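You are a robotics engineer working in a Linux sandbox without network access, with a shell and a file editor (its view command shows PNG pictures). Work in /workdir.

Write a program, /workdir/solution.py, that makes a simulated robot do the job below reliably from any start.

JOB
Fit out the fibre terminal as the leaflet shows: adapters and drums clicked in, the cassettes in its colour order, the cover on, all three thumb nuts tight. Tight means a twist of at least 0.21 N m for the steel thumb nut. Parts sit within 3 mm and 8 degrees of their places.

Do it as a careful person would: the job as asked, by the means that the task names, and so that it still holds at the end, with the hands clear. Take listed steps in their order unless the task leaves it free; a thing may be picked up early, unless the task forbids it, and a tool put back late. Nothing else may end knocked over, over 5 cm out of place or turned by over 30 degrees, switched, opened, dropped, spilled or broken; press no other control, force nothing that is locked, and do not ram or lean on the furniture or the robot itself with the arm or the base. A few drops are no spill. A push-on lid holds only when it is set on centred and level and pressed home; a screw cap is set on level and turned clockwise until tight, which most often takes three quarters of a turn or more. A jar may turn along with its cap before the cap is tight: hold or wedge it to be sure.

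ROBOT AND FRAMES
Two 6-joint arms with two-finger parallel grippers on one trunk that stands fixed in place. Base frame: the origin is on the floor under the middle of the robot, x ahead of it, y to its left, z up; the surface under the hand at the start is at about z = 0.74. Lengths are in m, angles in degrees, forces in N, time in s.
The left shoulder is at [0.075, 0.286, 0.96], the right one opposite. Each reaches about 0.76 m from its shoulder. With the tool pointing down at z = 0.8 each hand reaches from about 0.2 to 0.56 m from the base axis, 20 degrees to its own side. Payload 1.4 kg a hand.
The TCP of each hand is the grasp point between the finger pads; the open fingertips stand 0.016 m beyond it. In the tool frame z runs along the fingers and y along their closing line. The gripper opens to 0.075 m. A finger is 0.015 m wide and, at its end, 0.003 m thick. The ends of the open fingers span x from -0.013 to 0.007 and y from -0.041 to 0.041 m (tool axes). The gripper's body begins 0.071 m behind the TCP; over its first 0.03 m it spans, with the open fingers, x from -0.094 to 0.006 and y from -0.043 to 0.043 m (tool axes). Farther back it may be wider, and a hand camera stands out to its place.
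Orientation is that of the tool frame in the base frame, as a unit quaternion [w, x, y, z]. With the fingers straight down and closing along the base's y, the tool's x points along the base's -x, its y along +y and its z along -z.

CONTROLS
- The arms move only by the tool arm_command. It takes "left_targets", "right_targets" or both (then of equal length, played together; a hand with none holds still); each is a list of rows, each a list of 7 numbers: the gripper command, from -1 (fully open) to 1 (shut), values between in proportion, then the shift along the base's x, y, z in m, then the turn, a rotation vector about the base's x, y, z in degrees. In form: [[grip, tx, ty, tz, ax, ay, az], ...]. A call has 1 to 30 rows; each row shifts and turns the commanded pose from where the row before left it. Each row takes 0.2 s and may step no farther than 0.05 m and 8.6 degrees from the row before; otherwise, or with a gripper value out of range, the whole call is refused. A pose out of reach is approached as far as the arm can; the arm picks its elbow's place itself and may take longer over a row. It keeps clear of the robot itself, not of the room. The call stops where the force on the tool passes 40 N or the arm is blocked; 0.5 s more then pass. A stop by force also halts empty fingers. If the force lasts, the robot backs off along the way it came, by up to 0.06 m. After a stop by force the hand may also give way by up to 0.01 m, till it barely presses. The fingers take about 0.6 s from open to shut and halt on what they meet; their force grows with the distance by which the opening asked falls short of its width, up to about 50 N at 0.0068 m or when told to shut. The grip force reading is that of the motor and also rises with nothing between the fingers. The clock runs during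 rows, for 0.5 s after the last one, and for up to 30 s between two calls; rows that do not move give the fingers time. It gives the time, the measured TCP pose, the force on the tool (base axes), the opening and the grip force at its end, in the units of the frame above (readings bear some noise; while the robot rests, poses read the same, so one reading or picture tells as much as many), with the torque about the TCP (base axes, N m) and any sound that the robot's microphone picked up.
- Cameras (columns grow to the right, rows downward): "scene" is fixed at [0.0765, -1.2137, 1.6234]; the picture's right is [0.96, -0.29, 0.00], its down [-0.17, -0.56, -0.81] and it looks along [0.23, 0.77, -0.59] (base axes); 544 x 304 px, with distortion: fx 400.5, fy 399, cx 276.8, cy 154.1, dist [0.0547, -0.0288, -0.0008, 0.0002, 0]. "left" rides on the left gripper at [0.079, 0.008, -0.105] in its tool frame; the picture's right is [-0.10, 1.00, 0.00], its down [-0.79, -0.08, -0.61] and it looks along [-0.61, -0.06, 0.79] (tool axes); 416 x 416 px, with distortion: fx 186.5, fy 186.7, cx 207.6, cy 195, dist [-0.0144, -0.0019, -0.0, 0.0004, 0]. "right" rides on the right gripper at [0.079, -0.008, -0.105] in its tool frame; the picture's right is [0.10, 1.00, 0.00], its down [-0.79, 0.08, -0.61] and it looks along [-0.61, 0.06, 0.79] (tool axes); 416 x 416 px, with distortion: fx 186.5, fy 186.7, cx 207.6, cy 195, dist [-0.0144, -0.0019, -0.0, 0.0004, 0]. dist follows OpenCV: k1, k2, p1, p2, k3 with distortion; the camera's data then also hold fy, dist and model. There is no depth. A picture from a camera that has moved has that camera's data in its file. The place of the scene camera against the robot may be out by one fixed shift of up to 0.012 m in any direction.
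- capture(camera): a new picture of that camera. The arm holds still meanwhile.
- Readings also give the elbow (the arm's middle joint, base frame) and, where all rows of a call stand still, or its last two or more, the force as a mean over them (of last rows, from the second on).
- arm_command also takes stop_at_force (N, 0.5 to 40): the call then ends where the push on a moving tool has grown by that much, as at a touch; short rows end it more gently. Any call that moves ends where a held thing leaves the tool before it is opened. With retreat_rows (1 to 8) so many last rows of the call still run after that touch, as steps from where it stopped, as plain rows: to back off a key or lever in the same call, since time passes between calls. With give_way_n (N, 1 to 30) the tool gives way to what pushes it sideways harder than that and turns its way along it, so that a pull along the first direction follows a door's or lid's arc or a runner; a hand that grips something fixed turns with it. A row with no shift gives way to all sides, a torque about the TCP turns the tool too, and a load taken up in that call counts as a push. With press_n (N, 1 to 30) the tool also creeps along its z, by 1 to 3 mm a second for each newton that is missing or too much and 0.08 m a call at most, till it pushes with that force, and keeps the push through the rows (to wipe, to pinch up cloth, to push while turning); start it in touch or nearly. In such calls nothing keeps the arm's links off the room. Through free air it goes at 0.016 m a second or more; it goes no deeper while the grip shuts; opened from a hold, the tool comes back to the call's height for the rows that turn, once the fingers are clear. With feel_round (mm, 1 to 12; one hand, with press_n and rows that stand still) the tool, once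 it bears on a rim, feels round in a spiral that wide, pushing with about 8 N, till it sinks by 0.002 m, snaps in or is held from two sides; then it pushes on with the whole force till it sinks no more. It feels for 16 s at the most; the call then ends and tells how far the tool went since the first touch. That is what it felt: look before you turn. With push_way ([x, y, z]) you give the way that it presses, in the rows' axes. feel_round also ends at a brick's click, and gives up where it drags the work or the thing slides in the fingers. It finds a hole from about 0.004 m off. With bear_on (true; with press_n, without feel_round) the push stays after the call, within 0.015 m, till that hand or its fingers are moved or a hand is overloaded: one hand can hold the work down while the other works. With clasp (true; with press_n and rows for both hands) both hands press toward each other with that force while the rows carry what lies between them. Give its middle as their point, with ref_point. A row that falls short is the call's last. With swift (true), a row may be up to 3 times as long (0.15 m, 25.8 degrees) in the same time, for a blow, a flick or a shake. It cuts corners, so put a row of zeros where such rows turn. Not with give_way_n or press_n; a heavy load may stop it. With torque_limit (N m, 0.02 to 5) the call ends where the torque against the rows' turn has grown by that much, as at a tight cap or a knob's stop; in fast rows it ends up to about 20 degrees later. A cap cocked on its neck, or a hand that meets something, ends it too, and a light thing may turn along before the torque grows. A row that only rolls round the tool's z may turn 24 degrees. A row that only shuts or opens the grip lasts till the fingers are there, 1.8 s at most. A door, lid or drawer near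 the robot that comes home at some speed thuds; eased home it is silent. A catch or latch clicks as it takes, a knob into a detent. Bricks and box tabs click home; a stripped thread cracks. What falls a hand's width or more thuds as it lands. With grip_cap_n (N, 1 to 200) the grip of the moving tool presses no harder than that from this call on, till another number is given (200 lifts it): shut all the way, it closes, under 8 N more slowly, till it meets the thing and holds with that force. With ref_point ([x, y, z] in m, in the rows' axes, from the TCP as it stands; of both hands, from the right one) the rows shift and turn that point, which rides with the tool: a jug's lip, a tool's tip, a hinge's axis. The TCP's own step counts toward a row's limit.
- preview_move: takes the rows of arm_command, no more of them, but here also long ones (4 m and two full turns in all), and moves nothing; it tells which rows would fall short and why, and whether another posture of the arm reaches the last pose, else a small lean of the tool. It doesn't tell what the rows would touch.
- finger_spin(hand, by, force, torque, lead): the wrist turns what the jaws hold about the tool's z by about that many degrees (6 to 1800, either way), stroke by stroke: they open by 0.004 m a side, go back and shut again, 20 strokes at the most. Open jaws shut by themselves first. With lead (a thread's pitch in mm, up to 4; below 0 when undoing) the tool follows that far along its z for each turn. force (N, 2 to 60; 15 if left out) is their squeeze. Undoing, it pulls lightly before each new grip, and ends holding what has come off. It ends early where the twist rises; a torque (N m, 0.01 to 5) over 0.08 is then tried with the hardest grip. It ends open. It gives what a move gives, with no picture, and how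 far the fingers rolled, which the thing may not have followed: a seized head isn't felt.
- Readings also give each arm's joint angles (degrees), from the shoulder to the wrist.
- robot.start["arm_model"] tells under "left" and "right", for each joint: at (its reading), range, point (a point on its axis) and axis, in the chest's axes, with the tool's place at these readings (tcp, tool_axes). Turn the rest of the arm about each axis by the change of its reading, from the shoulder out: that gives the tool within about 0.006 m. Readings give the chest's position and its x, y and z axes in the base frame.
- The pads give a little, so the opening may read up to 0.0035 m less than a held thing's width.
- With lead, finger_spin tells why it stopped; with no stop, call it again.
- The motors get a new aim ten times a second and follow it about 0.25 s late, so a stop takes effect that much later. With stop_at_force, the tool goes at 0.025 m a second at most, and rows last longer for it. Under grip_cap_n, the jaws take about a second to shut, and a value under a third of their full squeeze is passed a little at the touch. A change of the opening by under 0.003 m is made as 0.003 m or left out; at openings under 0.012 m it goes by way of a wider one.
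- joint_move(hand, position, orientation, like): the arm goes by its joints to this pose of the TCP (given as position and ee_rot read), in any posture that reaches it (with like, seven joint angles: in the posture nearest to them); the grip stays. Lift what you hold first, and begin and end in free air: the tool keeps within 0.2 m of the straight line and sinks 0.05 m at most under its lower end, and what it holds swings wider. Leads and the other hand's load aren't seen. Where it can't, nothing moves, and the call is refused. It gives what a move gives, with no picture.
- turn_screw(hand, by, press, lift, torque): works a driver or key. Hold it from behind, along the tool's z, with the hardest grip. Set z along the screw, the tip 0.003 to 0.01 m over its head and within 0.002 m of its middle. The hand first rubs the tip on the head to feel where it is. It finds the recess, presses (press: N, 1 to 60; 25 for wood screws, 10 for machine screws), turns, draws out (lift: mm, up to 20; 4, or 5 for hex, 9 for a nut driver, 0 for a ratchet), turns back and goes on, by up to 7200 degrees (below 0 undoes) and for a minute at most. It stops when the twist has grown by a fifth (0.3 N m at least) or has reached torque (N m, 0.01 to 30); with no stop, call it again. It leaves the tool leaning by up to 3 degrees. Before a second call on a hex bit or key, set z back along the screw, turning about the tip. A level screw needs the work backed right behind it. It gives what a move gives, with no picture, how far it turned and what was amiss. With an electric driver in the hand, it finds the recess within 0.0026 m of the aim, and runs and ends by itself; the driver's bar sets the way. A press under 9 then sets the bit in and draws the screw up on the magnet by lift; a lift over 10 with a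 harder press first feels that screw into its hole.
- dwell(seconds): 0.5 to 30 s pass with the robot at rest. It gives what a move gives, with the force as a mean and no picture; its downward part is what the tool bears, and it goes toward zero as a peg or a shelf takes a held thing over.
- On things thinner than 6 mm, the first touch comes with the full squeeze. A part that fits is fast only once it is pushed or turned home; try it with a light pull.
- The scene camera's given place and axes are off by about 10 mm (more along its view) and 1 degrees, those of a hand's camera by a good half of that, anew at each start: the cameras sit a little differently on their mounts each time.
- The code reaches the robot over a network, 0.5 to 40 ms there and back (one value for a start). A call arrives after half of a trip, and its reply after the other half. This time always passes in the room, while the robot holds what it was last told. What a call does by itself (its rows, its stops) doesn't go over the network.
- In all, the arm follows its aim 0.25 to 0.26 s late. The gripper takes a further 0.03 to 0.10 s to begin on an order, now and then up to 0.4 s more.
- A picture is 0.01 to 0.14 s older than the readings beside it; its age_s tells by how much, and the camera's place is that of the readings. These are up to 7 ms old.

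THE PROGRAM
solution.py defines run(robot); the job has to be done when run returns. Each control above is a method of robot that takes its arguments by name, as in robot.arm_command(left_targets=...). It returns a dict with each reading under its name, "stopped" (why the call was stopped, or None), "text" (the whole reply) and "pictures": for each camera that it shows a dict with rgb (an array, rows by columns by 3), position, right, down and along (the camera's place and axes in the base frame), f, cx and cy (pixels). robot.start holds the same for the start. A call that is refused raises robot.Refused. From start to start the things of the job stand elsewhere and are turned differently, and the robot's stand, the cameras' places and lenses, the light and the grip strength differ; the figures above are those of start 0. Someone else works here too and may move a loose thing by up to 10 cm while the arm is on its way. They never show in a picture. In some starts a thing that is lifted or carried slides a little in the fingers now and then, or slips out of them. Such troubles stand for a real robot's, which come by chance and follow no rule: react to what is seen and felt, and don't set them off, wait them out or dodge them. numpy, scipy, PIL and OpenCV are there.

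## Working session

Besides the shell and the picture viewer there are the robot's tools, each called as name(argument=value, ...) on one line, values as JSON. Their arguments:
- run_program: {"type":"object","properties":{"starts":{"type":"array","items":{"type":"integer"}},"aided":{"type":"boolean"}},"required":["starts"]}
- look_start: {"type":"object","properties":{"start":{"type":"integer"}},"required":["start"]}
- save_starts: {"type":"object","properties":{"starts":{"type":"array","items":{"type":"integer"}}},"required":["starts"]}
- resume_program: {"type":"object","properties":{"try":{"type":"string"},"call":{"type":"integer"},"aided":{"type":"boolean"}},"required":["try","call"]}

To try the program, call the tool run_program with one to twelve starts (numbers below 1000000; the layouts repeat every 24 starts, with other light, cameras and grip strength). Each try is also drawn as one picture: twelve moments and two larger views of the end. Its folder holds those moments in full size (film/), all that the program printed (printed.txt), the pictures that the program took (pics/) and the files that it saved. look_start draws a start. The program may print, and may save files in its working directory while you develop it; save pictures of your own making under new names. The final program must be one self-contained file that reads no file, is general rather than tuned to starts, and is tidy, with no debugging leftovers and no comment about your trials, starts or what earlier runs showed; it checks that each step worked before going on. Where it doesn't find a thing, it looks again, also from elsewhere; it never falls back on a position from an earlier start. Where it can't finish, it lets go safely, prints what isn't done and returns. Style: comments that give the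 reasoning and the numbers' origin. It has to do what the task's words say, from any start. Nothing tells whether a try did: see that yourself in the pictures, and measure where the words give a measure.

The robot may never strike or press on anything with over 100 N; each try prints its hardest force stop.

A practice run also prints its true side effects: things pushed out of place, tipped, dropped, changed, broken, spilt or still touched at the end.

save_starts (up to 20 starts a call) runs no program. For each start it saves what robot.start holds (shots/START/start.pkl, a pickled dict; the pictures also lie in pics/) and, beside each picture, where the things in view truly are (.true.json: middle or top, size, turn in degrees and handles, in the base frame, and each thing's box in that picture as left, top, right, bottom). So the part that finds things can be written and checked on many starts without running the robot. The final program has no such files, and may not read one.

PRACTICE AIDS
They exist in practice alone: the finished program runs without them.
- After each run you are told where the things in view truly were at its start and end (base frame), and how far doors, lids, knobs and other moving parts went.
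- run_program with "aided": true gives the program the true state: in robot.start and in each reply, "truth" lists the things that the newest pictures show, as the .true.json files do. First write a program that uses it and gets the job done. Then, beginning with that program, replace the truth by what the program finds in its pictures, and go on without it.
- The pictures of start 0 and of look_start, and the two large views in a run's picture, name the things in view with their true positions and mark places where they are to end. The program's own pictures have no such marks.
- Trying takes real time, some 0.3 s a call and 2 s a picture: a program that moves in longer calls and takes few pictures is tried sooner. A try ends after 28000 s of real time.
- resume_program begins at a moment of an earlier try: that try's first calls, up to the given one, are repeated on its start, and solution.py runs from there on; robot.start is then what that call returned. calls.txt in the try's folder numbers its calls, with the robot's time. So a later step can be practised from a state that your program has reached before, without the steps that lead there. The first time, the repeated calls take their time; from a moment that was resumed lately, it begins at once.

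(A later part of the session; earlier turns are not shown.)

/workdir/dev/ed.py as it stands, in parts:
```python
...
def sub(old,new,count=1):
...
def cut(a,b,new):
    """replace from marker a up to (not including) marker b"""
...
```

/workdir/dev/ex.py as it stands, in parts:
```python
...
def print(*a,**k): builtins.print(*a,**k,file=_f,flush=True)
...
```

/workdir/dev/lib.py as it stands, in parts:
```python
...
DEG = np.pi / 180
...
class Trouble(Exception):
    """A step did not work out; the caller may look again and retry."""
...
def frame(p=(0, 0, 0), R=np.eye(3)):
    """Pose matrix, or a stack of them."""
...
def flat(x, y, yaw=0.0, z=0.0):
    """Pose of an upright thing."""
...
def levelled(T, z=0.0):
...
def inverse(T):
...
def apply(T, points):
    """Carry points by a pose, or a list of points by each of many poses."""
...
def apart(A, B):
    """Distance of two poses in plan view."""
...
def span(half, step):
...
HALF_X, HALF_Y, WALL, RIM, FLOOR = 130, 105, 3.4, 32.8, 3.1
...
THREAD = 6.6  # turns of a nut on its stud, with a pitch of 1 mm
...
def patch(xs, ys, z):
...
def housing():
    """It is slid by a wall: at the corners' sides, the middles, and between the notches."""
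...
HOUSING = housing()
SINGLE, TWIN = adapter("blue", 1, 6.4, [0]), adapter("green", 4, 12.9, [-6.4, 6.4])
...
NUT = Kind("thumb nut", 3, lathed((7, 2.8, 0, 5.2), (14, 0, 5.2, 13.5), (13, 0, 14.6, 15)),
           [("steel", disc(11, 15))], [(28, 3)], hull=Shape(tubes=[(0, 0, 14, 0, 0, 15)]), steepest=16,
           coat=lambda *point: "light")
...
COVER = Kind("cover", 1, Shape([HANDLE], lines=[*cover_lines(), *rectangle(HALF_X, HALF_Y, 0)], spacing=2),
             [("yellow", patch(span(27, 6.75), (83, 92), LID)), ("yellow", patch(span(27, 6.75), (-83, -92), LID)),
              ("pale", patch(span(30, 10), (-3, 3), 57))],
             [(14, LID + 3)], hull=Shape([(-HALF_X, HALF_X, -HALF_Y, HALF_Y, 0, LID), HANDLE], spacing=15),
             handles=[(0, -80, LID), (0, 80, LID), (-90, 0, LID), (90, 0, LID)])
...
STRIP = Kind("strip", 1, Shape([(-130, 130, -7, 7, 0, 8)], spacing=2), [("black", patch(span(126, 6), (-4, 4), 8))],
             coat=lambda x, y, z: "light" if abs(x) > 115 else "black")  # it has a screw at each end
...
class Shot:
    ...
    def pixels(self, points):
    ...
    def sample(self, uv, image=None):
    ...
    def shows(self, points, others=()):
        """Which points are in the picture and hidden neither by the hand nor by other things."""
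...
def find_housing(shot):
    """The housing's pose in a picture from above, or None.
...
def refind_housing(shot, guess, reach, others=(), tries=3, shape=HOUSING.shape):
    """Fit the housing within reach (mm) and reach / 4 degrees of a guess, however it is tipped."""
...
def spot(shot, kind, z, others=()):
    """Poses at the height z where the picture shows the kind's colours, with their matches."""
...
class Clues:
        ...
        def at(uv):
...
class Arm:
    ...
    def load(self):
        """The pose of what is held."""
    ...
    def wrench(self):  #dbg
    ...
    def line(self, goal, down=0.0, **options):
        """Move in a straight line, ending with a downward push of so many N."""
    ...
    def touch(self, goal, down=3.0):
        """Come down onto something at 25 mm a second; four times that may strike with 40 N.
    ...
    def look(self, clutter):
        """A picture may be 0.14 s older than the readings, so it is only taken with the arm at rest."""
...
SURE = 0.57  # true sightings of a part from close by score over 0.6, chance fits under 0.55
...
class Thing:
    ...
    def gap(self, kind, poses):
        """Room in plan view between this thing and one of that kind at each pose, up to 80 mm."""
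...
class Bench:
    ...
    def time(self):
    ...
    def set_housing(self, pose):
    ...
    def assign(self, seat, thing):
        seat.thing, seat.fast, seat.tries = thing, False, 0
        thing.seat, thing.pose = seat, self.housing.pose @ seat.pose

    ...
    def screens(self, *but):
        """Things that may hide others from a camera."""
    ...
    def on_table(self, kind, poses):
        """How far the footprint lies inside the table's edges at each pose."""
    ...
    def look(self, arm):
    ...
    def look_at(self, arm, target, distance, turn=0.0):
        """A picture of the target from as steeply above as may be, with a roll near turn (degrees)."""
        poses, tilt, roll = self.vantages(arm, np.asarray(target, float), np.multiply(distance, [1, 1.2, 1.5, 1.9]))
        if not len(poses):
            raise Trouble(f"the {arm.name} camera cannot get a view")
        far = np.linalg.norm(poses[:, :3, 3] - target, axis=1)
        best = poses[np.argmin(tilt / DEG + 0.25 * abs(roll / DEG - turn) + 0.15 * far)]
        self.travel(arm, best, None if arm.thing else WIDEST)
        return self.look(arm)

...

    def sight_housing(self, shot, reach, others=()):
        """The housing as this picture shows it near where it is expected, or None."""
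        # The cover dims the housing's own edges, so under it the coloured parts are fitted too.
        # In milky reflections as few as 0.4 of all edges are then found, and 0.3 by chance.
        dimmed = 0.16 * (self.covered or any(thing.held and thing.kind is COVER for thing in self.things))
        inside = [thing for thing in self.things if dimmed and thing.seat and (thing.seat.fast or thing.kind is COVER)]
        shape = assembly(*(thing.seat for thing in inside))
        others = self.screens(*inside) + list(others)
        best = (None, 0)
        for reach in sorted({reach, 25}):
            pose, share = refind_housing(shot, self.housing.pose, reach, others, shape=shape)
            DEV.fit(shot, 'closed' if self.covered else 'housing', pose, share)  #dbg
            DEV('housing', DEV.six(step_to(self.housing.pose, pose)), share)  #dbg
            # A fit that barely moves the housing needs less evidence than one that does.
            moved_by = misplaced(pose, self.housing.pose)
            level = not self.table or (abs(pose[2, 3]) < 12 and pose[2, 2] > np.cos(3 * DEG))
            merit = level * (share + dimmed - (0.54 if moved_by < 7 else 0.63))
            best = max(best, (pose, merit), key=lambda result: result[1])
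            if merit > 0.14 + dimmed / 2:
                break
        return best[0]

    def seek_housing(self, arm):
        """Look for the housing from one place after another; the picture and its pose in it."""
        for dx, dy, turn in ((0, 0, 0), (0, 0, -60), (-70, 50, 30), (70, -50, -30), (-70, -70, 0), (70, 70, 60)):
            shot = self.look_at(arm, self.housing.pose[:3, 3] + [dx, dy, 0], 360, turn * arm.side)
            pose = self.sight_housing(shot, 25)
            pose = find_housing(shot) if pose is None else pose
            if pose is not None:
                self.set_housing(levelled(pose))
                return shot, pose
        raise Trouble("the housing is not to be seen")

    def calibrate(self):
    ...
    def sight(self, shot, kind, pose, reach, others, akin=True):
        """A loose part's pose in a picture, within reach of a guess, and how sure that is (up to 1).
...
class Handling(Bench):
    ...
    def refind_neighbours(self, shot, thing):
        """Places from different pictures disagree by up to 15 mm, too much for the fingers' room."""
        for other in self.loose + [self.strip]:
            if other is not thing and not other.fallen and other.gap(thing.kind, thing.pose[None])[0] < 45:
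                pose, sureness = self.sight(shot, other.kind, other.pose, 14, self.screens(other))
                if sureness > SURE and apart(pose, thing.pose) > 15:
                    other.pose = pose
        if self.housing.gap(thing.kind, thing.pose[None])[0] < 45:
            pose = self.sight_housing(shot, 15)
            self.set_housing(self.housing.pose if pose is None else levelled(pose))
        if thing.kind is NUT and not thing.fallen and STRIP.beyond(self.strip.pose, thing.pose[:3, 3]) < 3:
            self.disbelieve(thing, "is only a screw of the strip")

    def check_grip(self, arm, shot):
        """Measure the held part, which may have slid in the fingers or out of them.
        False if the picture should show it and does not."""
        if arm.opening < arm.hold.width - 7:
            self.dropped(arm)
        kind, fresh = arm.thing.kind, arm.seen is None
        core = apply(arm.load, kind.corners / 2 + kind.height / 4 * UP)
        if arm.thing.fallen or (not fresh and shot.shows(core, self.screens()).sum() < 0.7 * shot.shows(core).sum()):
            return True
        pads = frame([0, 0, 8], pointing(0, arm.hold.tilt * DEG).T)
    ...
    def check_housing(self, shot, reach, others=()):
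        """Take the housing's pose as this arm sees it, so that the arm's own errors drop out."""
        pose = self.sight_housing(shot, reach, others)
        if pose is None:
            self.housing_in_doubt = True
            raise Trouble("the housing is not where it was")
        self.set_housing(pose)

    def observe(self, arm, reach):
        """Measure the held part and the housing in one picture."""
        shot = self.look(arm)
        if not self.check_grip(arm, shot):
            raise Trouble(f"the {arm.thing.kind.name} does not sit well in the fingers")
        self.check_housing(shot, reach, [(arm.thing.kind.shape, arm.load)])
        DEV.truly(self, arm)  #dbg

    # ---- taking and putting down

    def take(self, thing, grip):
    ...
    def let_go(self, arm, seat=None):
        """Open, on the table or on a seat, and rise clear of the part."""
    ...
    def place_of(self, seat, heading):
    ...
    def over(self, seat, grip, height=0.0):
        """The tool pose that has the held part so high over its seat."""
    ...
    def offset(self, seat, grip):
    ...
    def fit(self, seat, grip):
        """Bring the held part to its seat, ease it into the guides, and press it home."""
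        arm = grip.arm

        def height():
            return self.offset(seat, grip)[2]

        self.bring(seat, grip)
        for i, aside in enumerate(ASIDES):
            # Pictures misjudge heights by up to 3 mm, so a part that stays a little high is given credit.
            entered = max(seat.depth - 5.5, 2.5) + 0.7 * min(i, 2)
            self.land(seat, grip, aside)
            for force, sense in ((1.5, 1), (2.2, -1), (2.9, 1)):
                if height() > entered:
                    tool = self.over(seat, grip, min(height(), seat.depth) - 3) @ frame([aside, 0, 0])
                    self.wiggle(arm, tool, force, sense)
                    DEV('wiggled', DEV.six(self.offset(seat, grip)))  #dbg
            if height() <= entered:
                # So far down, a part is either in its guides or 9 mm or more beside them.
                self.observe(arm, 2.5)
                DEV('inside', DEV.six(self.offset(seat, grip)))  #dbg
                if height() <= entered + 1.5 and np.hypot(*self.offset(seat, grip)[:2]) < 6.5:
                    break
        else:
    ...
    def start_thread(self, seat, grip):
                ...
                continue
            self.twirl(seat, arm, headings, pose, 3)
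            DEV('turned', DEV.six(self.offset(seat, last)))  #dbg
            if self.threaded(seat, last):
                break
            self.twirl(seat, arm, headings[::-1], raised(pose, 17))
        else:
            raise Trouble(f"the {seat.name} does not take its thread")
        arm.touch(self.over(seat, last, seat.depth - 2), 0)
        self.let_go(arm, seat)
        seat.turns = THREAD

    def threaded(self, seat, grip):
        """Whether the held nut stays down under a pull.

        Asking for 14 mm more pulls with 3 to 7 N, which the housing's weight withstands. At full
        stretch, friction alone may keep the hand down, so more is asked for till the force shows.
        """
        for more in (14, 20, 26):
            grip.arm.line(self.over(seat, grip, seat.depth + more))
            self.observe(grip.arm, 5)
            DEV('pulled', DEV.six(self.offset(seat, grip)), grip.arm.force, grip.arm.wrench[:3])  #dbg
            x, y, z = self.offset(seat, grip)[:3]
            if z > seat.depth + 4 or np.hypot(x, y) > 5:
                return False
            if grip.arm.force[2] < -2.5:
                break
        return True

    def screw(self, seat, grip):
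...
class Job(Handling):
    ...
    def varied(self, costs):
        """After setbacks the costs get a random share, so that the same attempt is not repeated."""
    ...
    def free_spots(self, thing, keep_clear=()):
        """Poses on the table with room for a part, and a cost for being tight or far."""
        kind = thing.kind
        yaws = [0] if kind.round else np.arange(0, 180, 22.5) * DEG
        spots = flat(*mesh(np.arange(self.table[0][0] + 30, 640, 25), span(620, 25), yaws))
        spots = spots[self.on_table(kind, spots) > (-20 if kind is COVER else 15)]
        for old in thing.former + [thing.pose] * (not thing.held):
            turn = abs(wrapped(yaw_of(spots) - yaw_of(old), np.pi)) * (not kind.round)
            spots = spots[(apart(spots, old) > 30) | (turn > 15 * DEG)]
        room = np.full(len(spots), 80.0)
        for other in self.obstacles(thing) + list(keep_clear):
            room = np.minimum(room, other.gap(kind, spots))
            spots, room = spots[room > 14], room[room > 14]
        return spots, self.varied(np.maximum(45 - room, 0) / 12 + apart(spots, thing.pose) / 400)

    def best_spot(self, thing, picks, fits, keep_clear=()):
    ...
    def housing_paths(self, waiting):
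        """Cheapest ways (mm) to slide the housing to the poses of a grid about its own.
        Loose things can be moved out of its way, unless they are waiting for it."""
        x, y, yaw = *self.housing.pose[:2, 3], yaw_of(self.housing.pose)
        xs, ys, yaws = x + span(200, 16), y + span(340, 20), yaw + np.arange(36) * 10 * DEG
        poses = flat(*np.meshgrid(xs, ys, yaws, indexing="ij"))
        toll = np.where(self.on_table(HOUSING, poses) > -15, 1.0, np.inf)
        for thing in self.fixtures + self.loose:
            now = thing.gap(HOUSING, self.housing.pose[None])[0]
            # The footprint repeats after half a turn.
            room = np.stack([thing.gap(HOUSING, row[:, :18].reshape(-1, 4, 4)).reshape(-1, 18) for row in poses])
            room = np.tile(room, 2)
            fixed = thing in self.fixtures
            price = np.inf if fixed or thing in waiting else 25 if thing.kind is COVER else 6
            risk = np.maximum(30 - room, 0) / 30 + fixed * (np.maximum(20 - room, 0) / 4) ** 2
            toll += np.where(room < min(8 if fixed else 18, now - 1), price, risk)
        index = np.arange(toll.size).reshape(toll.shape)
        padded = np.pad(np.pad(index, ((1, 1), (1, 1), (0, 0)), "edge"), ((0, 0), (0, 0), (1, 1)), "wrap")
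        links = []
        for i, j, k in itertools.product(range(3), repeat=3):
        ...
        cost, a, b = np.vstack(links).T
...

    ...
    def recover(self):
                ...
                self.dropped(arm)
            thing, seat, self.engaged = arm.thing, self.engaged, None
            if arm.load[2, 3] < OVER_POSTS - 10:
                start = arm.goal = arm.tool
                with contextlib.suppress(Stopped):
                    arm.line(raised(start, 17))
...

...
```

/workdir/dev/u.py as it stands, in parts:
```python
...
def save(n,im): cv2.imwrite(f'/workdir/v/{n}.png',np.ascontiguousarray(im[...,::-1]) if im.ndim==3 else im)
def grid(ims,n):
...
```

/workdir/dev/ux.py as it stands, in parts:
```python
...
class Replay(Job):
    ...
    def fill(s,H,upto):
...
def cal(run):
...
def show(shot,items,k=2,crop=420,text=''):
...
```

```bash
cd /workdir; grep -n "STRIP" src/*.py; sed -n 195,274p src/c_parts.py; grep -n "def patch" -A6 src/a_base.py; grep -n "def span" -A5 src/a_base.py; grep -n "^STRIP" -B3 -A6 src/c_parts.py
```

```text
src/c_parts.py:195:STRIP = Kind("strip", 1, Shape([(-130, 130, -7, 7, 0, 8)], spacing=2), [("black", patch(span(126, 6), (-4, 4), 8))],
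src/f_bench.py:311:        narrow = share("black", STRIP.height) * (0.3 + flanks) + 0.5 * share("green", 17) - 1.5 * bare
src/f_bench.py:313:        self.strip = Thing(STRIP, best_oblong(narrow, xs, ys, STRIP.half - [0, 2], (6, 12), 90 + span(4, 1)))
src/f_bench.py:323:        past_end = abs(along) - STRIP.half[0]
src/f_bench.py:327:        rests = [flat(*pose[:2, 3], yaw, STRIP.height) for yaw in (yaw_of(pose), square) if past_end < 10]
src/g_hands.py:76:        if thing.kind is NUT and not thing.fallen and STRIP.beyond(self.strip.pose, thing.pose[:3, 3]) < 3:
STRIP = Kind("strip", 1, Shape([(-130, 130, -7, 7, 0, 8)], spacing=2), [("black", patch(span(126, 6), (-4, 4), 8))],
             coat=lambda x, y, z: "light" if abs(x) > 115 else "black")  # it has a screw at each end
EASEL = Shape([(-225, 225, 0.36 * z - 85, 85, z, z + 40) for z in range(0, 320, 40)], spacing=200)
LEAFLET = Kind("leaflet", 1, EASEL, hull=EASEL)
TRUNK = Kind("trunk", 1, Shape([(-135, 135, -380, 380, 0, 165)], spacing=200))


class Seat:
    """Where a part belongs in the housing. Its underside meets the guides at the height
    entry. It is pressed home with push (N), or, without one, till it clicks."""

    def __init__(self, name, kind, x, y, z, entry, push=None):
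        self.name, self.kind, self.pose, self.push = name, kind, frame([x, y, z]), push
        self.depth = entry - z
        self.thing, self.fast = None, False
        self.tries = 0  # to press or screw home what is on it
        self.turns = THREAD  # that a nut may still need


def leaflet_steps():
    """The seats of steps 2 to 10 of the leaflet; within each list the order is free."""
    sides = (("left", -1), ("right", 1))
    return [
        [Seat(f"adapter {i + 1}", TWIN if i else SINGLE, x, RAIL_Y, 17, 24) for i, (x, _) in enumerate(SLOTS)],
        [Seat("splitter", SPLITTER, *CRADLE, 9, 16, 10)],
        *[[Seat(kind.name, kind, *STACK, FLOOR + 9 * i, 46, 6)] for i, kind in enumerate(CASSETTES)],
        [Seat("stack nut", NUT, *STACK, FLOOR + 36, 46.6, 4)],
        [Seat("capsule", CAPSULE, 0, MIDDLE_ROW, FLOOR, 9, 8)]
        + [Seat(f"{name} drum", DRUM, 62 * side, MIDDLE_ROW, FLOOR, 18.5) for name, side in sides],
        [Seat(f"grommet {i + 1}", GROMMET, x, WALL / 2 - HALF_Y, 11, RIM, 12) for i, x in enumerate(NOTCHES)],
        [Seat("cover", COVER, 0, 0, RIM, 44, 14)],
        [Seat(f"{name} cover nut", NUT, POST_X * side, 0, RIM + LID, 74, 4) for name, side in sides],
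    ]


@functools.cache
def assembly(*seats):
    """The housing with the parts of these seats, as one shape."""
    parts = [(HOUSING.shape, np.zeros(3))] + [(seat.kind.shape, seat.pose[:3, 3]) for seat in seats]
    return Shape(np.vstack([shape.boxes + place[:, None] for shape, place in parts]),
                 np.vstack([shape.tubes + (x, y, 0, 0, z, z) for shape, (x, y, z) in parts]),
                 np.vstack([shape.lines + place for shape, place in parts]), spacing=2.5)


# The hand, in tool axes. At these depths z a finger runs from its front face back
# to the given x and is so thick; measured in pictures of one hand by the other.
FINGER_Z = np.array([16, 6, -5, -12, -22, -31, -44, -52])
FINGER_BACK = np.array([-6.5, -16, -27, -35, -47, -62, -96, -96])
FINGER_THICK = np.array([2.8, 4.5, 6.4, 7.6, 11.7, 15.5, 21.5, 24])
FINGER_FRONT = 6.8
BODY = [(-96, 10, -48, 48, -101, -62), (-76, -12, -32, 32, -170, -101)]
# The outline of a finger as its own camera sees it: x, y beyond half the opening, z.
FINGER_OUTLINE = np.array([(-39.9, 1.9, -23), (-22.8, 0.5, -5), (-5.5, 0.3, 16), (6.5, 0.3, 16),
                           (6.5, 2.8, 16), (7, 7.4, -11.5), (7.1, 11.7, -22), (7, 19.4, -40)])
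TIP = frame([0, 0, 16])


def hand_pieces(opening):
    """Corner points of convex pieces that together make up the hand."""
    pieces = [list(itertools.product(*np.reshape(box, (3, 2)))) for box in BODY]
    for side in (-1, 1):
        levels = [[(x, side * (opening / 2 + y), z) for x in (FINGER_FRONT, back) for y in (0, thick)]
                  for z, back, thick in zip(FINGER_Z, FINGER_BACK, FINGER_THICK)]
        levels.append([(x, y, -70) for x, y, _ in levels[-1]])
        pieces += [lower + upper for lower, upper in zip(levels, levels[1:])]
    return np.array(pieces, float)


def hand_points(opening, mount):
    """Points over the hand's surface, closest together near the fingertips."""
    points = []
    for z in (16, 12, 7, 1, -6, -14, -23, -33, -44, -54):
        back, thick = (np.interp(-z, -FINGER_Z, table) for table in (FINGER_BACK, FINGER_THICK))
        for x in np.linspace(back, FINGER_FRONT, int((FINGER_FRONT - back) / (6 - z / 8)) + 2):
            points += [(x, side * (opening / 2 + y), z) for side in (-1, 1) for y in (0, thick)]
    for box in BODY:
        points += itertools.product(np.linspace(*box[:2], 5), np.linspace(*box[2:4], 5), box[5:])
    # The camera is a 20 mm cube just behind its lens, on a stick from the motor.
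    cube = apply(mount, list(itertools.product((-11, 0, 11), (-11, 0, 11), (-22, 0))))
    return np.vstack([points, cube, np.linspace((-12, 0, -120), cube.mean(0), 6)])
122:def span(half, step):
123-    n = int(round(half / step))
124-    return np.arange(-n, n + 1) * step
125-
126-
127-def mesh(*axes):
192-
193-# What stays put: the strip that the adapters lie on, the leaflet on its easel (which leans
194-# back by 25 degrees from its front, -y), and the beam that carries the arms.
195:STRIP = Kind("strip", 1, Shape([(-130, 130, -7, 7, 0, 8)], spacing=2), [("black", patch(span(126, 6), (-4, 4), 8))],
196-             coat=lambda x, y, z: "light" if abs(x) > 115 else "black")  # it has a screw at each end
197-EASEL = Shape([(-225, 225, 0.36 * z - 85, 85, z, z + 40) for z in range(0, 320, 40)], spacing=200)
198-LEAFLET = Kind("leaflet", 1, EASEL, hull=EASEL)
199-TRUNK = Kind("trunk", 1, Shape([(-135, 135, -380, 380, 0, 165)], spacing=200))
200-
201-
```

```bash
cd /workdir; export OMP_NUM_THREADS=1; cat > /tmp/e.py <<'EOF'
from ed import *
# 1. a nut that may be on its thread
sub('''        arm.touch(self.over(seat, last, seat.depth - 2), 0)
        self.let_go(arm, seat)
        seat.turns = THREAD
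''','''        arm.touch(self.over(seat, last, seat.depth - 2), 0)
        self.let_go(arm, seat)

    def on_stud(self, seat, arm):
        x, y, z = apply(inverse(self.place_of(seat, 0)), arm.load[:3, 3])
        return z < seat.depth + 4 and np.hypot(x, y) < 5
''')
sub('''        for more in (14, 20, 26):
            grip.arm.line(self.over(seat, grip, seat.depth + more))
            self.observe(grip.arm, 5)
            DEV('pulled', DEV.six(self.offset(seat, grip)), grip.arm.force, grip.arm.wrench[:3])  #dbg
            x, y, z = self.offset(seat, grip)[:3]
            if z > seat.depth + 4 or np.hypot(x, y) > 5:
                return False
            if grip.arm.force[2] < -2.5:
                break
        return True
''','''        arm = grip.arm
        for more in (14, 20, 26):
            arm.line(self.over(seat, grip, seat.depth + more))
            shot = self.look(arm)  # where it shows too little, the readings have to do
            self.check_grip(arm, shot)
            pose = self.sight_housing(shot, 5, [(NUT.shape, arm.load)])
            self.set_housing(self.housing.pose if pose is None else pose)
            DEV('pulled', DEV.six(self.offset(seat, grip)), arm.force, arm.wrench[:3])  #dbg
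            if not self.on_stud(seat, arm):
                return False
            if arm.force[2] < -2.5:
                break
        return True
''')
sub('''        seat.thing, seat.fast, seat.tries = thing, False, 0
''','''        seat.thing, seat.fast, seat.tries, seat.turns = thing, False, 0, THREAD
''')
sub('''            thing, seat, self.engaged = arm.thing, self.engaged, None
''','''            thing, seat, self.engaged = arm.thing, self.engaged, None
            if seat and thing.kind is NUT and self.on_stud(seat, arm):  # it may have taken its thread
                return self.let_go(arm, seat)
''')
# 2. a housing that overhangs
sub('''        toll = np.where(self.on_table(HOUSING, poses) > -15, 1.0, np.inf)
''','''        overhang, present = -self.on_table(HOUSING, poses), -self.on_table(HOUSING, self.housing.pose)
        toll = np.where(overhang < max(15, present + 1), 1 + np.maximum(overhang - 15, 0) / 5, np.inf)
''')
# 5. views that differ
sub('''        best = poses[np.argmin(tilt / DEG + 0.25 * abs(roll / DEG - turn) + 0.15 * far)]
''','''        same = np.linalg.norm((poses @ arm.mount - arm.tool @ arm.mount)[:, :3, 3], axis=1) < 25  # as the last one
        best = poses[np.argmin(tilt / DEG + 0.25 * abs(roll / DEG - turn) + 0.15 * far + 20 * same)]
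''')
# 6. away from the edge
sub('''        return spots, self.varied(np.maximum(45 - room, 0) / 12 + apart(spots, thing.pose) / 400)
''','''        brink = kind.small * np.maximum(60 - self.on_table(kind, spots), 0) / 25  # if dropped, it may roll off
        return spots, self.varied(np.maximum(45 - room, 0) / 12 + brink + apart(spots, thing.pose) / 400)
''')
sub('''        """Poses on the table with room for a part, and a cost for being tight or far."""''','''        """Poses on the table with room for a part, and a cost for being tight, far or near the edge."""''')
# 4. the strip
sub('''                if sureness > SURE and apart(pose, thing.pose) > 15:
                    other.pose = pose
''','''                if sureness > SURE and apart(pose, thing.pose) > 15:
                    other.pose = self.strip_along(shot, pose) if other is self.strip else pose
''')
sub('''    def check_grip(self, arm, shot):
''','''    def strip_along(self, shot, line):
        """The strip's pose on this line. Its edges hardly tell how far along it lies, but
        the table shows beyond its ends; if neither is in view, it stays where it was."""
        pose = line @ frame([(inverse(line) @ self.strip.pose)[0, 3], 0, 0])
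        shifts, along = span(50, 1), span(STRIP.half[0] + 50, 1)
        points = apply(pose, patch(along, (-3, 0, 3), STRIP.height)).reshape(len(along), 3, 3)
        colours = shot.colours["black"].astype(np.float32) - shot.colours["table"]
        votes = (shot.sample(shot.pixels(points), colours) * shot.shows(points, self.screens())).mean(1)
        scores = (abs(along - shifts[:, None]) < STRIP.half[0]) @ votes - 0.2 * abs(shifts)
        return pose @ frame([shifts[scores.argmax()], 0, 0])

    def check_grip(self, arm, shot):
''')
EOF
cd dev; PYTHONPATH=.:$PYTHONPATH python /tmp/e.py; ../build; grep -n "^def patch\|^patch" -A5 lib.py; cat > /tmp/t3.py <<'EOF'
from ux import *
import sys,time,io
j=cal('034_start403'); DEV.f=io.StringIO()
ims=[]; print(DEV.xyw(j.strip.pose)); s0=j.strip.pose
for c in (92,136,177,217,260,264,287,291):
    s=j.at(c,52.)
    if c==260: j.things=[t for t in j.things if t.kind not in (SINGLE,TWIN) or t.pose[1,3]>300]
    out=[]
    for d in (0,-28,28):
        j.strip.pose=s0@frame([d,0,0]); p,su=j.sight(s,STRIP,j.strip.pose,14,j.screens()); q=j.strip_along(s,p); out.append((q,su)); print(c,d,DEV.xyw(p),round(su,2),'->',DEV.xyw(q))
    ims.append(show(s,[(STRIP,out[0][0])],1,900))
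save('a',grid(ims,4))
EOF
PYTHONPATH=.:$PYTHONPATH python /tmp/t3.py
```

```text
375:def patch(xs, ys, z):
376-    return np.transpose(mesh(xs, ys, [z]))
377-
378-
379-def disc(radius, z):
380-    return np.vstack([[0, 0, 0], circle(8) * radius / 2, circle(8) * radius]) + z * UP
[336 214  89   0   0]
92 0 [338 229  89   0   0] 0.49 -> [338 214  89   0   0]
92 -28 [338 180  89   0   0] 0.51 -> [338 186  89   0   0]
92 28 [339 242  89   0   0] 0.47 -> [338 220  89   0   0]
136 0 [340 213  89   0   0] 0.71 -> [340 214  89   0   0]
136 -28 [339 197  89   0   0] 0.43 -> [339 186  89   0   0]
136 28 [342 257  88   0   0] 0.66 -> [341 221  88   0   0]
177 0 [339 214  90   0   0] 0.45 -> [339 214  90   0   0]
177 -28 [339 178  90   0   0] 0.66 -> [339 186  90   0   0]
177 28 [339 254  90   0   0] 0.73 -> [339 219  90   0   0]
217 0 [339 205  90   0   0] 0.48 -> [339 214  90   0   0]
217 -28 [339 190  90   0   0] 0.48 -> [339 187  90   0   0]
217 28 [339 239  90   0   0] 0.42 -> [339 219  90   0   0]
260 0 [334 218  90   0   0] 0.64 -> [334 192  90   0   0]
260 -28 [334 191  90   0   0] 0.8 -> [334 190  90   0   0]
260 28 [334 232  90   0   0] 0.52 -> [334 192  90   0   0]
264 0 [333 225  90   0   0] 0.58 -> [333 193  90   0   0]
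264 -28 [333 190  90   0   0] 0.71 -> [333 191  90   0   0]
264 28 [333 226  90   0   0] 0.58 -> [333 193  90   0   0]
287 0 [338 230  90   0   0] 0.52 -> [338 214  90   0   0]
287 -28 [338 185  90   0   0] 0.59 -> [338 186  90   0   0]
287 28 [338 230  90   0   0] 0.51 -> [338 224  90   0   0]
291 0 [337 229  90   0   0] 0.37 -> [337 214  90   0   0]
291 -28 [337 177  90   0   0] 0.58 -> [337 186  90   0   0]
291 28 [337 229  90   0   0] 0.37 -> [337 230  90   0   0]
```

View /workdir/v/a.png

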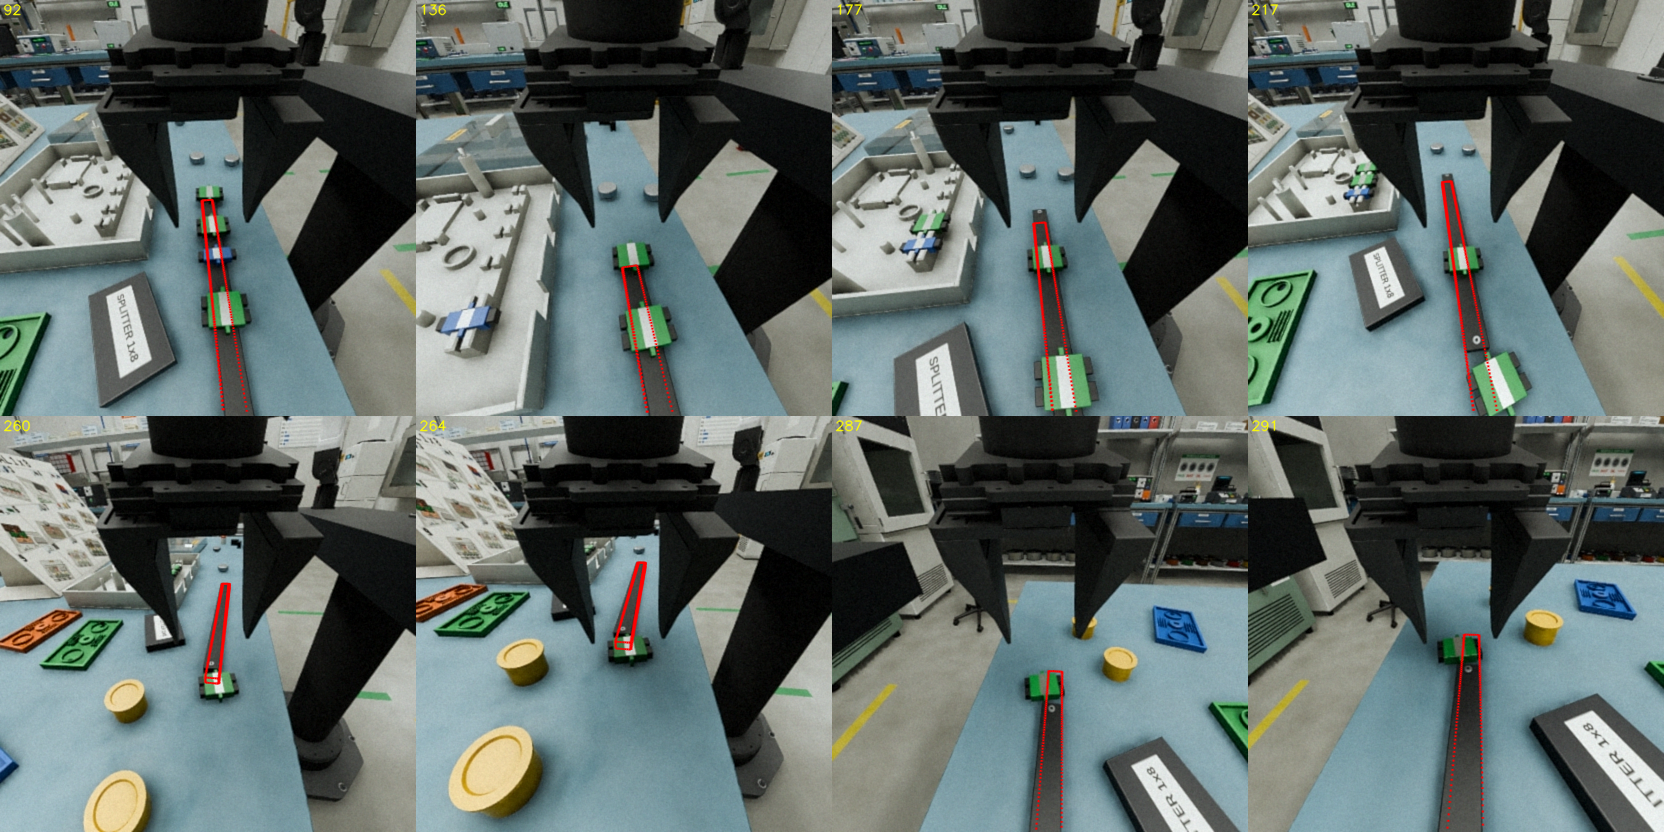

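```bash
cd /workdir/dev; export OMP_NUM_THREADS=1; cat > /tmp/t3.py <<'EOF'
from ux import *
import sys,time,io
j=cal('034_start403'); DEV.f=io.StringIO()
ims=[]; print(DEV.xyw(j.strip.pose)); s0=j.strip.pose
print([(t.kind.name,DEV.xyw(t.pose)) for t in j.things if t.kind in (SINGLE,TWIN)])
for c in (92,136,177,217,260,264,287,291):
    s=j.at(c,52.)
    if c==177: j.things=[t for t in j.things if t.kind not in (SINGLE,TWIN) or t.pose[1,3]>120]
    if c==260: j.things=[t for t in j.things if t.kind not in (SINGLE,TWIN) or t.pose[1,3]>300]
    out=[]
    for d in (0,-28,28):
        j.strip.pose=s0@frame([d,0,0]); p,su=j.sight(s,STRIP,j.strip.pose,14,j.screens()); q=j.strip_along(s,p); out.append((q,su)); print(c,d,DEV.xyw(p),round(su,2),'->',DEV.xyw(q))
    im=s.rgb.copy(); im[s.colours['black']]=(255,0,255); im[s.colours['table']]=(0,255,255); ims.append(im)
save('a',grid(ims,4))
EOF
PYTHONPATH=.:$PYTHONPATH python /tmp/t3.py
```

```text
[336 214  89   0   0]
[('green adapter', array([330, 330, -77,   8,   0])), ('green adapter', array([334,  77, -94,   8,   0])), ('green adapter', array([338, 233, -92,   8,   0])), ('green adapter', array([337, 140, -90,   8,   0])), ('blue adapter', array([337, 180, -90,   8,   0]))]
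92 0 [338 229  89   0   0] 0.49 -> [338 214  89   0   0]
92 -28 [338 180  89   0   0] 0.51 -> [338 186  89   0   0]
92 28 [339 242  89   0   0] 0.47 -> [338 220  89   0   0]
136 0 [340 213  89   0   0] 0.71 -> [340 214  89   0   0]
136 -28 [339 197  89   0   0] 0.43 -> [339 186  89   0   0]
136 28 [342 257  88   0   0] 0.66 -> [341 221  88   0   0]
177 0 [339 210  90   0   0] 0.42 -> [339 189  90   0   0]
177 -28 [339 188  90   0   0] 0.77 -> [339 189  90   0   0]
177 28 [339 254  90   0   0] 0.73 -> [339 192  90   0   0]
217 0 [339 198  90   0   0] 0.47 -> [339 193  90   0   0]
217 -28 [339 190  90   0   0] 0.77 -> [339 191  90   0   0]
217 28 [339 239  90   0   0] 0.42 -> [339 193  90   0   0]
260 0 [334 218  90   0   0] 0.64 -> [334 192  90   0   0]
260 -28 [334 191  90   0   0] 0.8 -> [334 190  90   0   0]
260 28 [334 232  90   0   0] 0.52 -> [334 192  90   0   0]
264 0 [333 225  90   0   0] 0.58 -> [333 193  90   0   0]
264 -28 [333 190  90   0   0] 0.71 -> [333 191  90   0   0]
264 28 [333 226  90   0   0] 0.58 -> [333 193  90   0   0]
287 0 [338 230  90   0   0] 0.52 -> [338 214  90   0   0]
287 -28 [338 185  90   0   0] 0.59 -> [338 186  90   0   0]
287 28 [338 230  90   0   0] 0.51 -> [338 224  90   0   0]
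291 0 [337 229  90   0   0] 0.37 -> [337 214  90   0   0]
291 -28 [337 177  90   0   0] 0.58 -> [337 186  90   0   0]
291 28 [337 229  90   0   0] 0.37 -> [337 230  90   0   0]
```

View /workdir/v/a.png

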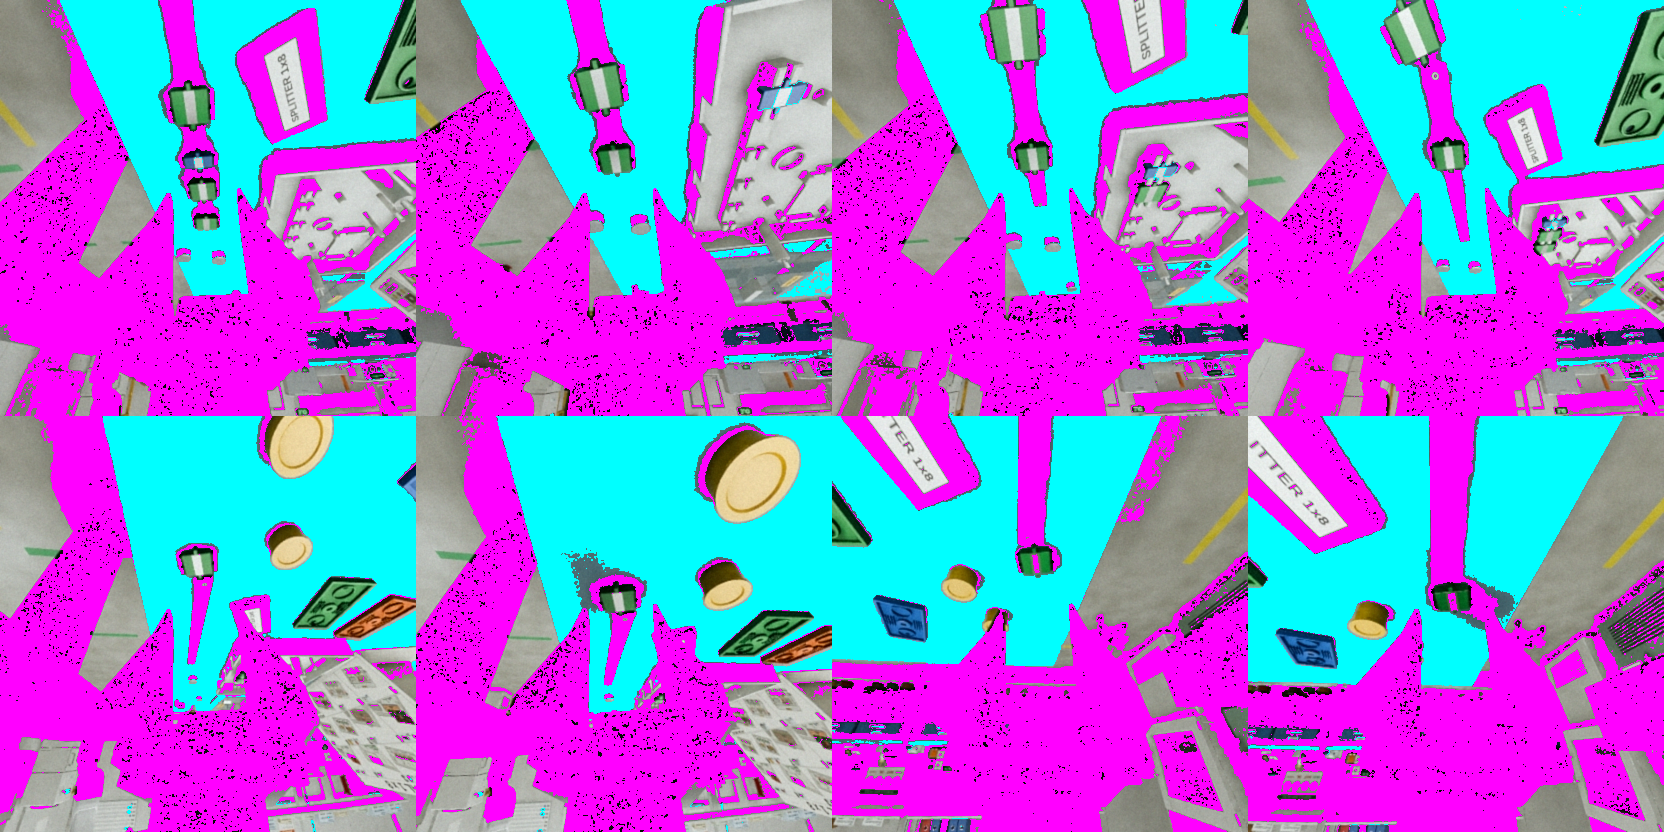

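```bash
cd /workdir; export OMP_NUM_THREADS=1; cat > /tmp/e.py <<'EOF'
from ed import *
sub('''        for other in self.loose + [self.strip]:
''','''        if self.strip.gap(thing.kind, thing.pose[None])[0] < 45:
            self.refind_strip(shot)
        for other in self.loose:
''')
sub('''other.pose = self.strip_along(shot, pose) if other is self.strip else pose''','''other.pose = pose''')
cut('''    def strip_along(self''','''    def check_grip(self''','''    def refind_strip(self, shot):
        """Its edges give the strip's line, but hardly how far along that it lies. The table
        shows beyond its ends; where neither is in view, it is left where it was."""
        pose, shifts, along = self.strip.pose, span(50, 1), span(STRIP.half[0] + 50, 1)
        colours = shot.colours["black"].astype(np.float32) - shot.colours["table"]
        for reach in (14, 4):
            line, sureness = self.sight(shot, STRIP, pose, reach, self.screens())
            line = line @ frame([(inverse(line) @ pose)[0, 3], 0, 0])
            points = apply(line, patch(along, (-3, 0, 3), STRIP.height)).reshape(len(along), -1, 3)
            votes = (shot.sample(shot.pixels(points), colours) * shot.shows(points, self.screens())).mean(1)
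            scores = (abs(along - shifts[:, None]) < STRIP.half[0]) @ votes - 0.2 * abs(shifts)
            pose = line @ frame([shifts[scores.argmax()], 0, 0])
        DEV('strip', DEV.xyw(self.strip.pose), DEV.xyw(pose), sureness)  #dbg
        self.strip.pose = pose if sureness > SURE else self.strip.pose

''')
sub('''    def sight_housing(self, shot, reach, others=()):
        """The housing as this picture shows it near where it is expected, or None."""
''','''    def sight_housing(self, shot, reach, others=(), guess=None):
        """The housing as this picture shows it near where it is expected, or near a guess; else None."""
''')
sub('''refind_housing(shot, self.housing.pose, reach, others, shape=shape)''','''refind_housing(shot, guess, reach, others, shape=shape)''')
sub('''        best = (None, 0)
        for reach in sorted({reach, 25}):''','''        best, guess = (None, 0), self.housing.pose if guess is None else guess
        for reach in sorted({reach, 25}):''')
sub('''            pose = find_housing(shot) if pose is None else pose
            if pose is not None:
                self.set_housing(levelled(pose))
                return shot, pose
        raise Trouble("the housing is not to be seen")
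''','''            if pose is None:
                pose = self.find_by_cover(shot) if self.covered else find_housing(shot)
            if pose is not None:
                self.set_housing(levelled(pose))
                return shot, pose
        raise Trouble("the housing is not to be seen")

    def find_by_cover(self, shot):
        """The closed housing, which is known by the cover's label, or None."""
        for (_, cover), turn in itertools.product(spot(shot, COVER, RIM)[:2], (0, np.pi)):
            pose = self.sight_housing(shot, 25, guess=levelled(cover @ flat(0, 0, turn)))
            if pose is not None:
                return pose
        return None
''')
EOF
cd dev; PYTHONPATH=.:$PYTHONPATH python /tmp/e.py; ../build; grep -n "^COVER" -B8 -A12 lib.py; python cs.py 034_start396 c 2>&1 | head -3; tail -30 ../runs/034_start396/printed.txt; grep -c . ../runs/034_start396/calls.txt;  grep capture ../runs/034_start396/calls.txt | tail -150 | awk '{printf "%s:%s ", $1, $2}'
```

```text
489-           coat=lambda *point: "light")
490-CAPSULE = Kind("capsule", 1, lathed((10.55, 0, 1.1, 24.4), (10.85, 0, 24.4, 28.9), (9.45, 0, 29.6, 30)),
491-               [("orange", disc(8, 30))], [(22, 12)], hull=Shape(tubes=[(0, 0, 11, 0, 0, 30)]), shrink=-0.15,
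492-               coat=lambda x, y, z: "orange" if z > 24.4 else "light")
493-DRUM = Kind("drum", 2, lathed((14.5, 5, 0, 16), (14.5, 0, 16, 19.9), (16.25, 11.6, 19.9, 22.1)),
494-            [("yellow", disc(14, 22))], [(32, 12)], steepest=22)
495-GROMMET = Kind("grommet", 3, grommet_shape(), [("black", np.transpose(mesh(span(12, 6), (-5, 5), (2, 20))))],
496-               [(15, 6), (15, 12, (-8, 0)), (29, 12, (0, 0), 90)], steepest=28, shrink=0.3)
497:COVER = Kind("cover", 1, Shape([HANDLE], lines=[*cover_lines(), *rectangle(HALF_X, HALF_Y, 0)], spacing=2),
498-             [("yellow", patch(span(27, 6.75), (83, 92), LID)), ("yellow", patch(span(27, 6.75), (-83, -92), LID)),
499-              ("pale", patch(span(30, 10), (-3, 3), 57))],
500-             [(14, LID + 3)], hull=Shape([(-HALF_X, HALF_X, -HALF_Y, HALF_Y, 0, LID), HANDLE], spacing=15),
501-             handles=[(0, -80, LID), (0, 80, LID), (-90, 0, LID), (90, 0, LID)])
502-BY_HANDLE = [Hold(14, RIM + LID + 4, tilt, (0, 180)) for tilt in TILTS]  # holds on the closed housing
503-KINDS = [COVER, SPLITTER, *CASSETTES, TWIN, SINGLE, DRUM, CAPSULE, GROMMET, NUT]
504-
505-# What stays put: the strip that the adapters lie on, the leaflet on its easel (which leans
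506-# back by 25 degrees from its front, -y), and the beam that carries the arms.
507-STRIP = Kind("strip", 1, Shape([(-130, 130, -7, 7, 0, 8)], spacing=2), [("black", patch(span(126, 6), (-4, 4), 8))],
508-             coat=lambda x, y, z: "light" if abs(x) > 115 else "black")  # it has a screw at each end
509-EASEL = Shape([(-225, 225, 0.36 * z - 85, 85, z, z + 40) for z in range(0, 320, 40)], spacing=200)
0 pictures
Traceback (most recent call last):
  File "/workdir/dev/cs.py", line 17, in <module>
Setback: the grommet does not sit well in the fingers
Setback: the grommet is not where it was
Setback: the grommet does not sit well in the fingers
Setback: the grommet does not sit well in the fingers
Setback: the cover cannot be taken as planned
Setback: the housing is not where it was
Setback: the right arm: it did not get to its place
Setback: the right arm: it did not get to its place
Setback: the right arm: it did not get to its place
Setback: the right arm: it did not get to its place
Setback: the right arm: it did not get to its place
Setback: the housing is not to be seen
Setback: the housing is not to be seen
Setback: the housing is not to be seen
Setback: the housing is not to be seen
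Setback: the housing is not to be seen
Setback: the housing is not to be seen
Setback: the housing is not to be seen
Setback: the housing is not to be seen
Setback: the housing is not to be seen
Setback: the housing is not to be seen
Setback: the housing is not to be seen
Setback: the housing is not to be seen
Setback: the housing is not to be seen
Setback: the housing is not to be seen
Not done: left cover nut, right cover nut
1878
1231:1666.6 1234:1670.5 1237:1675.3 1246:1683.3 1250:1689.3 1255:1693.3 1260:1697.9 1269:1707.8 1272:1714.4 1275:1719.3 1286:1728.8 1289:1733.0 1296:1739.2 1300:1748.8 1305:1755.3 1316:1765.4 1319:1771.2 1325:1775.8 1331:1780.6 1339:1788.4 1343:1797.2 1348:1804.6 1351:1807.7 1354:1811.1 1359:1818.6 1369:1828.0 1374:1836.9 1381:1843.2 1385:1854.7 1389:1860.0 1399:1869.4 1403:1874.7 1407:1883.5 1415:1890.4 1418:1894.1 1422:1899.4 1432:1908.3 1436:1913.2 1442:1918.1 1447:1922.2 1455:1929.9 1459:1937.7 1462:1940.5 1471:1948.2 1474:1951.5 1481:1957.4 1485:1964.9 1489:1968.1 1501:1983.4 1506:1992.5 1511:2000.3 1515:2005.9 1525:2024.2 1528:2028.6 1532:2035.5 1542:2044.6 1546:2053.2 1552:2059.6 1558:2067.2 1567:2079.6 1570:2088.7 1573:2091.1 1582:2098.8 1585:2104.0 1592:2110.8 1601:2124.7 1623:2154.9 1626:2172.7 1629:2190.6 1632:2207.2 1635:2221.5 1638:2238.9 1641:2255.6 1644:2273.6 1647:2290.8 1650:2307.7 1653:2324.0 1656:2342.4 1659:2358.9 1662:2376.9 1665:2395.6 1668:2413.3 1671:2428.9 1674:2447.0 1677:2463.1 1680:2482.1 1683:2500.8 1686:2519.1 1689:2535.1 1692:2555.1 1695:2572.8 1698:2591.2 1701:2609.9 1704:2627.7 1707:2644.2 1710:2663.6 1713:2681.9 1716:2701.2 1719:2720.0 1722:2738.3 1725:2754.2 1728:2772.4 1731:2789.6 1734:2807.8 1737:2826.0 1740:2842.8 1743:2858.6 1746:2877.7 1749:2894.9 1752:2913.9 1756:2933.4 1759:2951.2 1762:2966.8 1765:2985.3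 1768:3003.4 1771:3022.1 1774:3041.4 1777:3059.1 1780:3075.4 1783:3095.1 1786:3113.0 1789:3130.7 1792:3149.1 1796:3169.2 1799:3186.0 1802:3205.9 1806:3225.6 1810:3246.4 1813:3266.9 1816:3285.5 1820:3303.3 1823:3323.1 1826:3340.9 1829:3359.6 1832:3379.6 1835:3398.8 1838:3416.2 1841:3436.7 1844:3454.9 1847:3473.8 1850:3493.5 1853:3512.4 1856:3529.4 1859:3549.2 1862:3568.7 1865:3588.9 1868:3609.6 1871:3629.4 1874:3646.5 1877:3666.4 
```

```bash
cd /workdir/dev; export OMP_NUM_THREADS=1; cat > /tmp/t6.py <<'EOF'
from ux import *
import sys,time,io
run=sys.argv[1]
j=cal(run); DEV.f=io.StringIO()
ims=[]
for c in map(int,sys.argv[2:]):
    j.fill(flat(400,-300,0.3),'left cover nut')
    s=j.at(c); t=time.time(); sp=spot(s,COVER,RIM); p=j.find_by_cover(s); print(c,[(round(m,2),DEV.xyw(q)) for m,q in sp],None if p is None else DEV.xyw(p),round(time.time()-t,1))
    ims.append(show(s,[(HOUSING,p)] if p is not None else [(COVER,q) for m,q in sp[:1]],1,900))
save('a',grid(ims,4))
EOF
PYTHONPATH=.:$PYTHONPATH python /tmp/t6.py 034_start396 1623 1626 1629 1632 1635 1638 1859 1862
```

```text
1623 [] None 0.5
1626 [(np.float64(0.5), array([297,  52,  87,  33,   0]))] None 4.1
1629 [(np.float64(0.71), array([ 331,  -90, -178,   33,    0]))] None 3.8
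1632 [] None 0.2
1635 [(np.float64(0.92), array([ 396, -162,   60,   33,    0]))] None 3.8
1638 [] None 0.2
1859 [] None 0.2
1862 [] None 0.4
```

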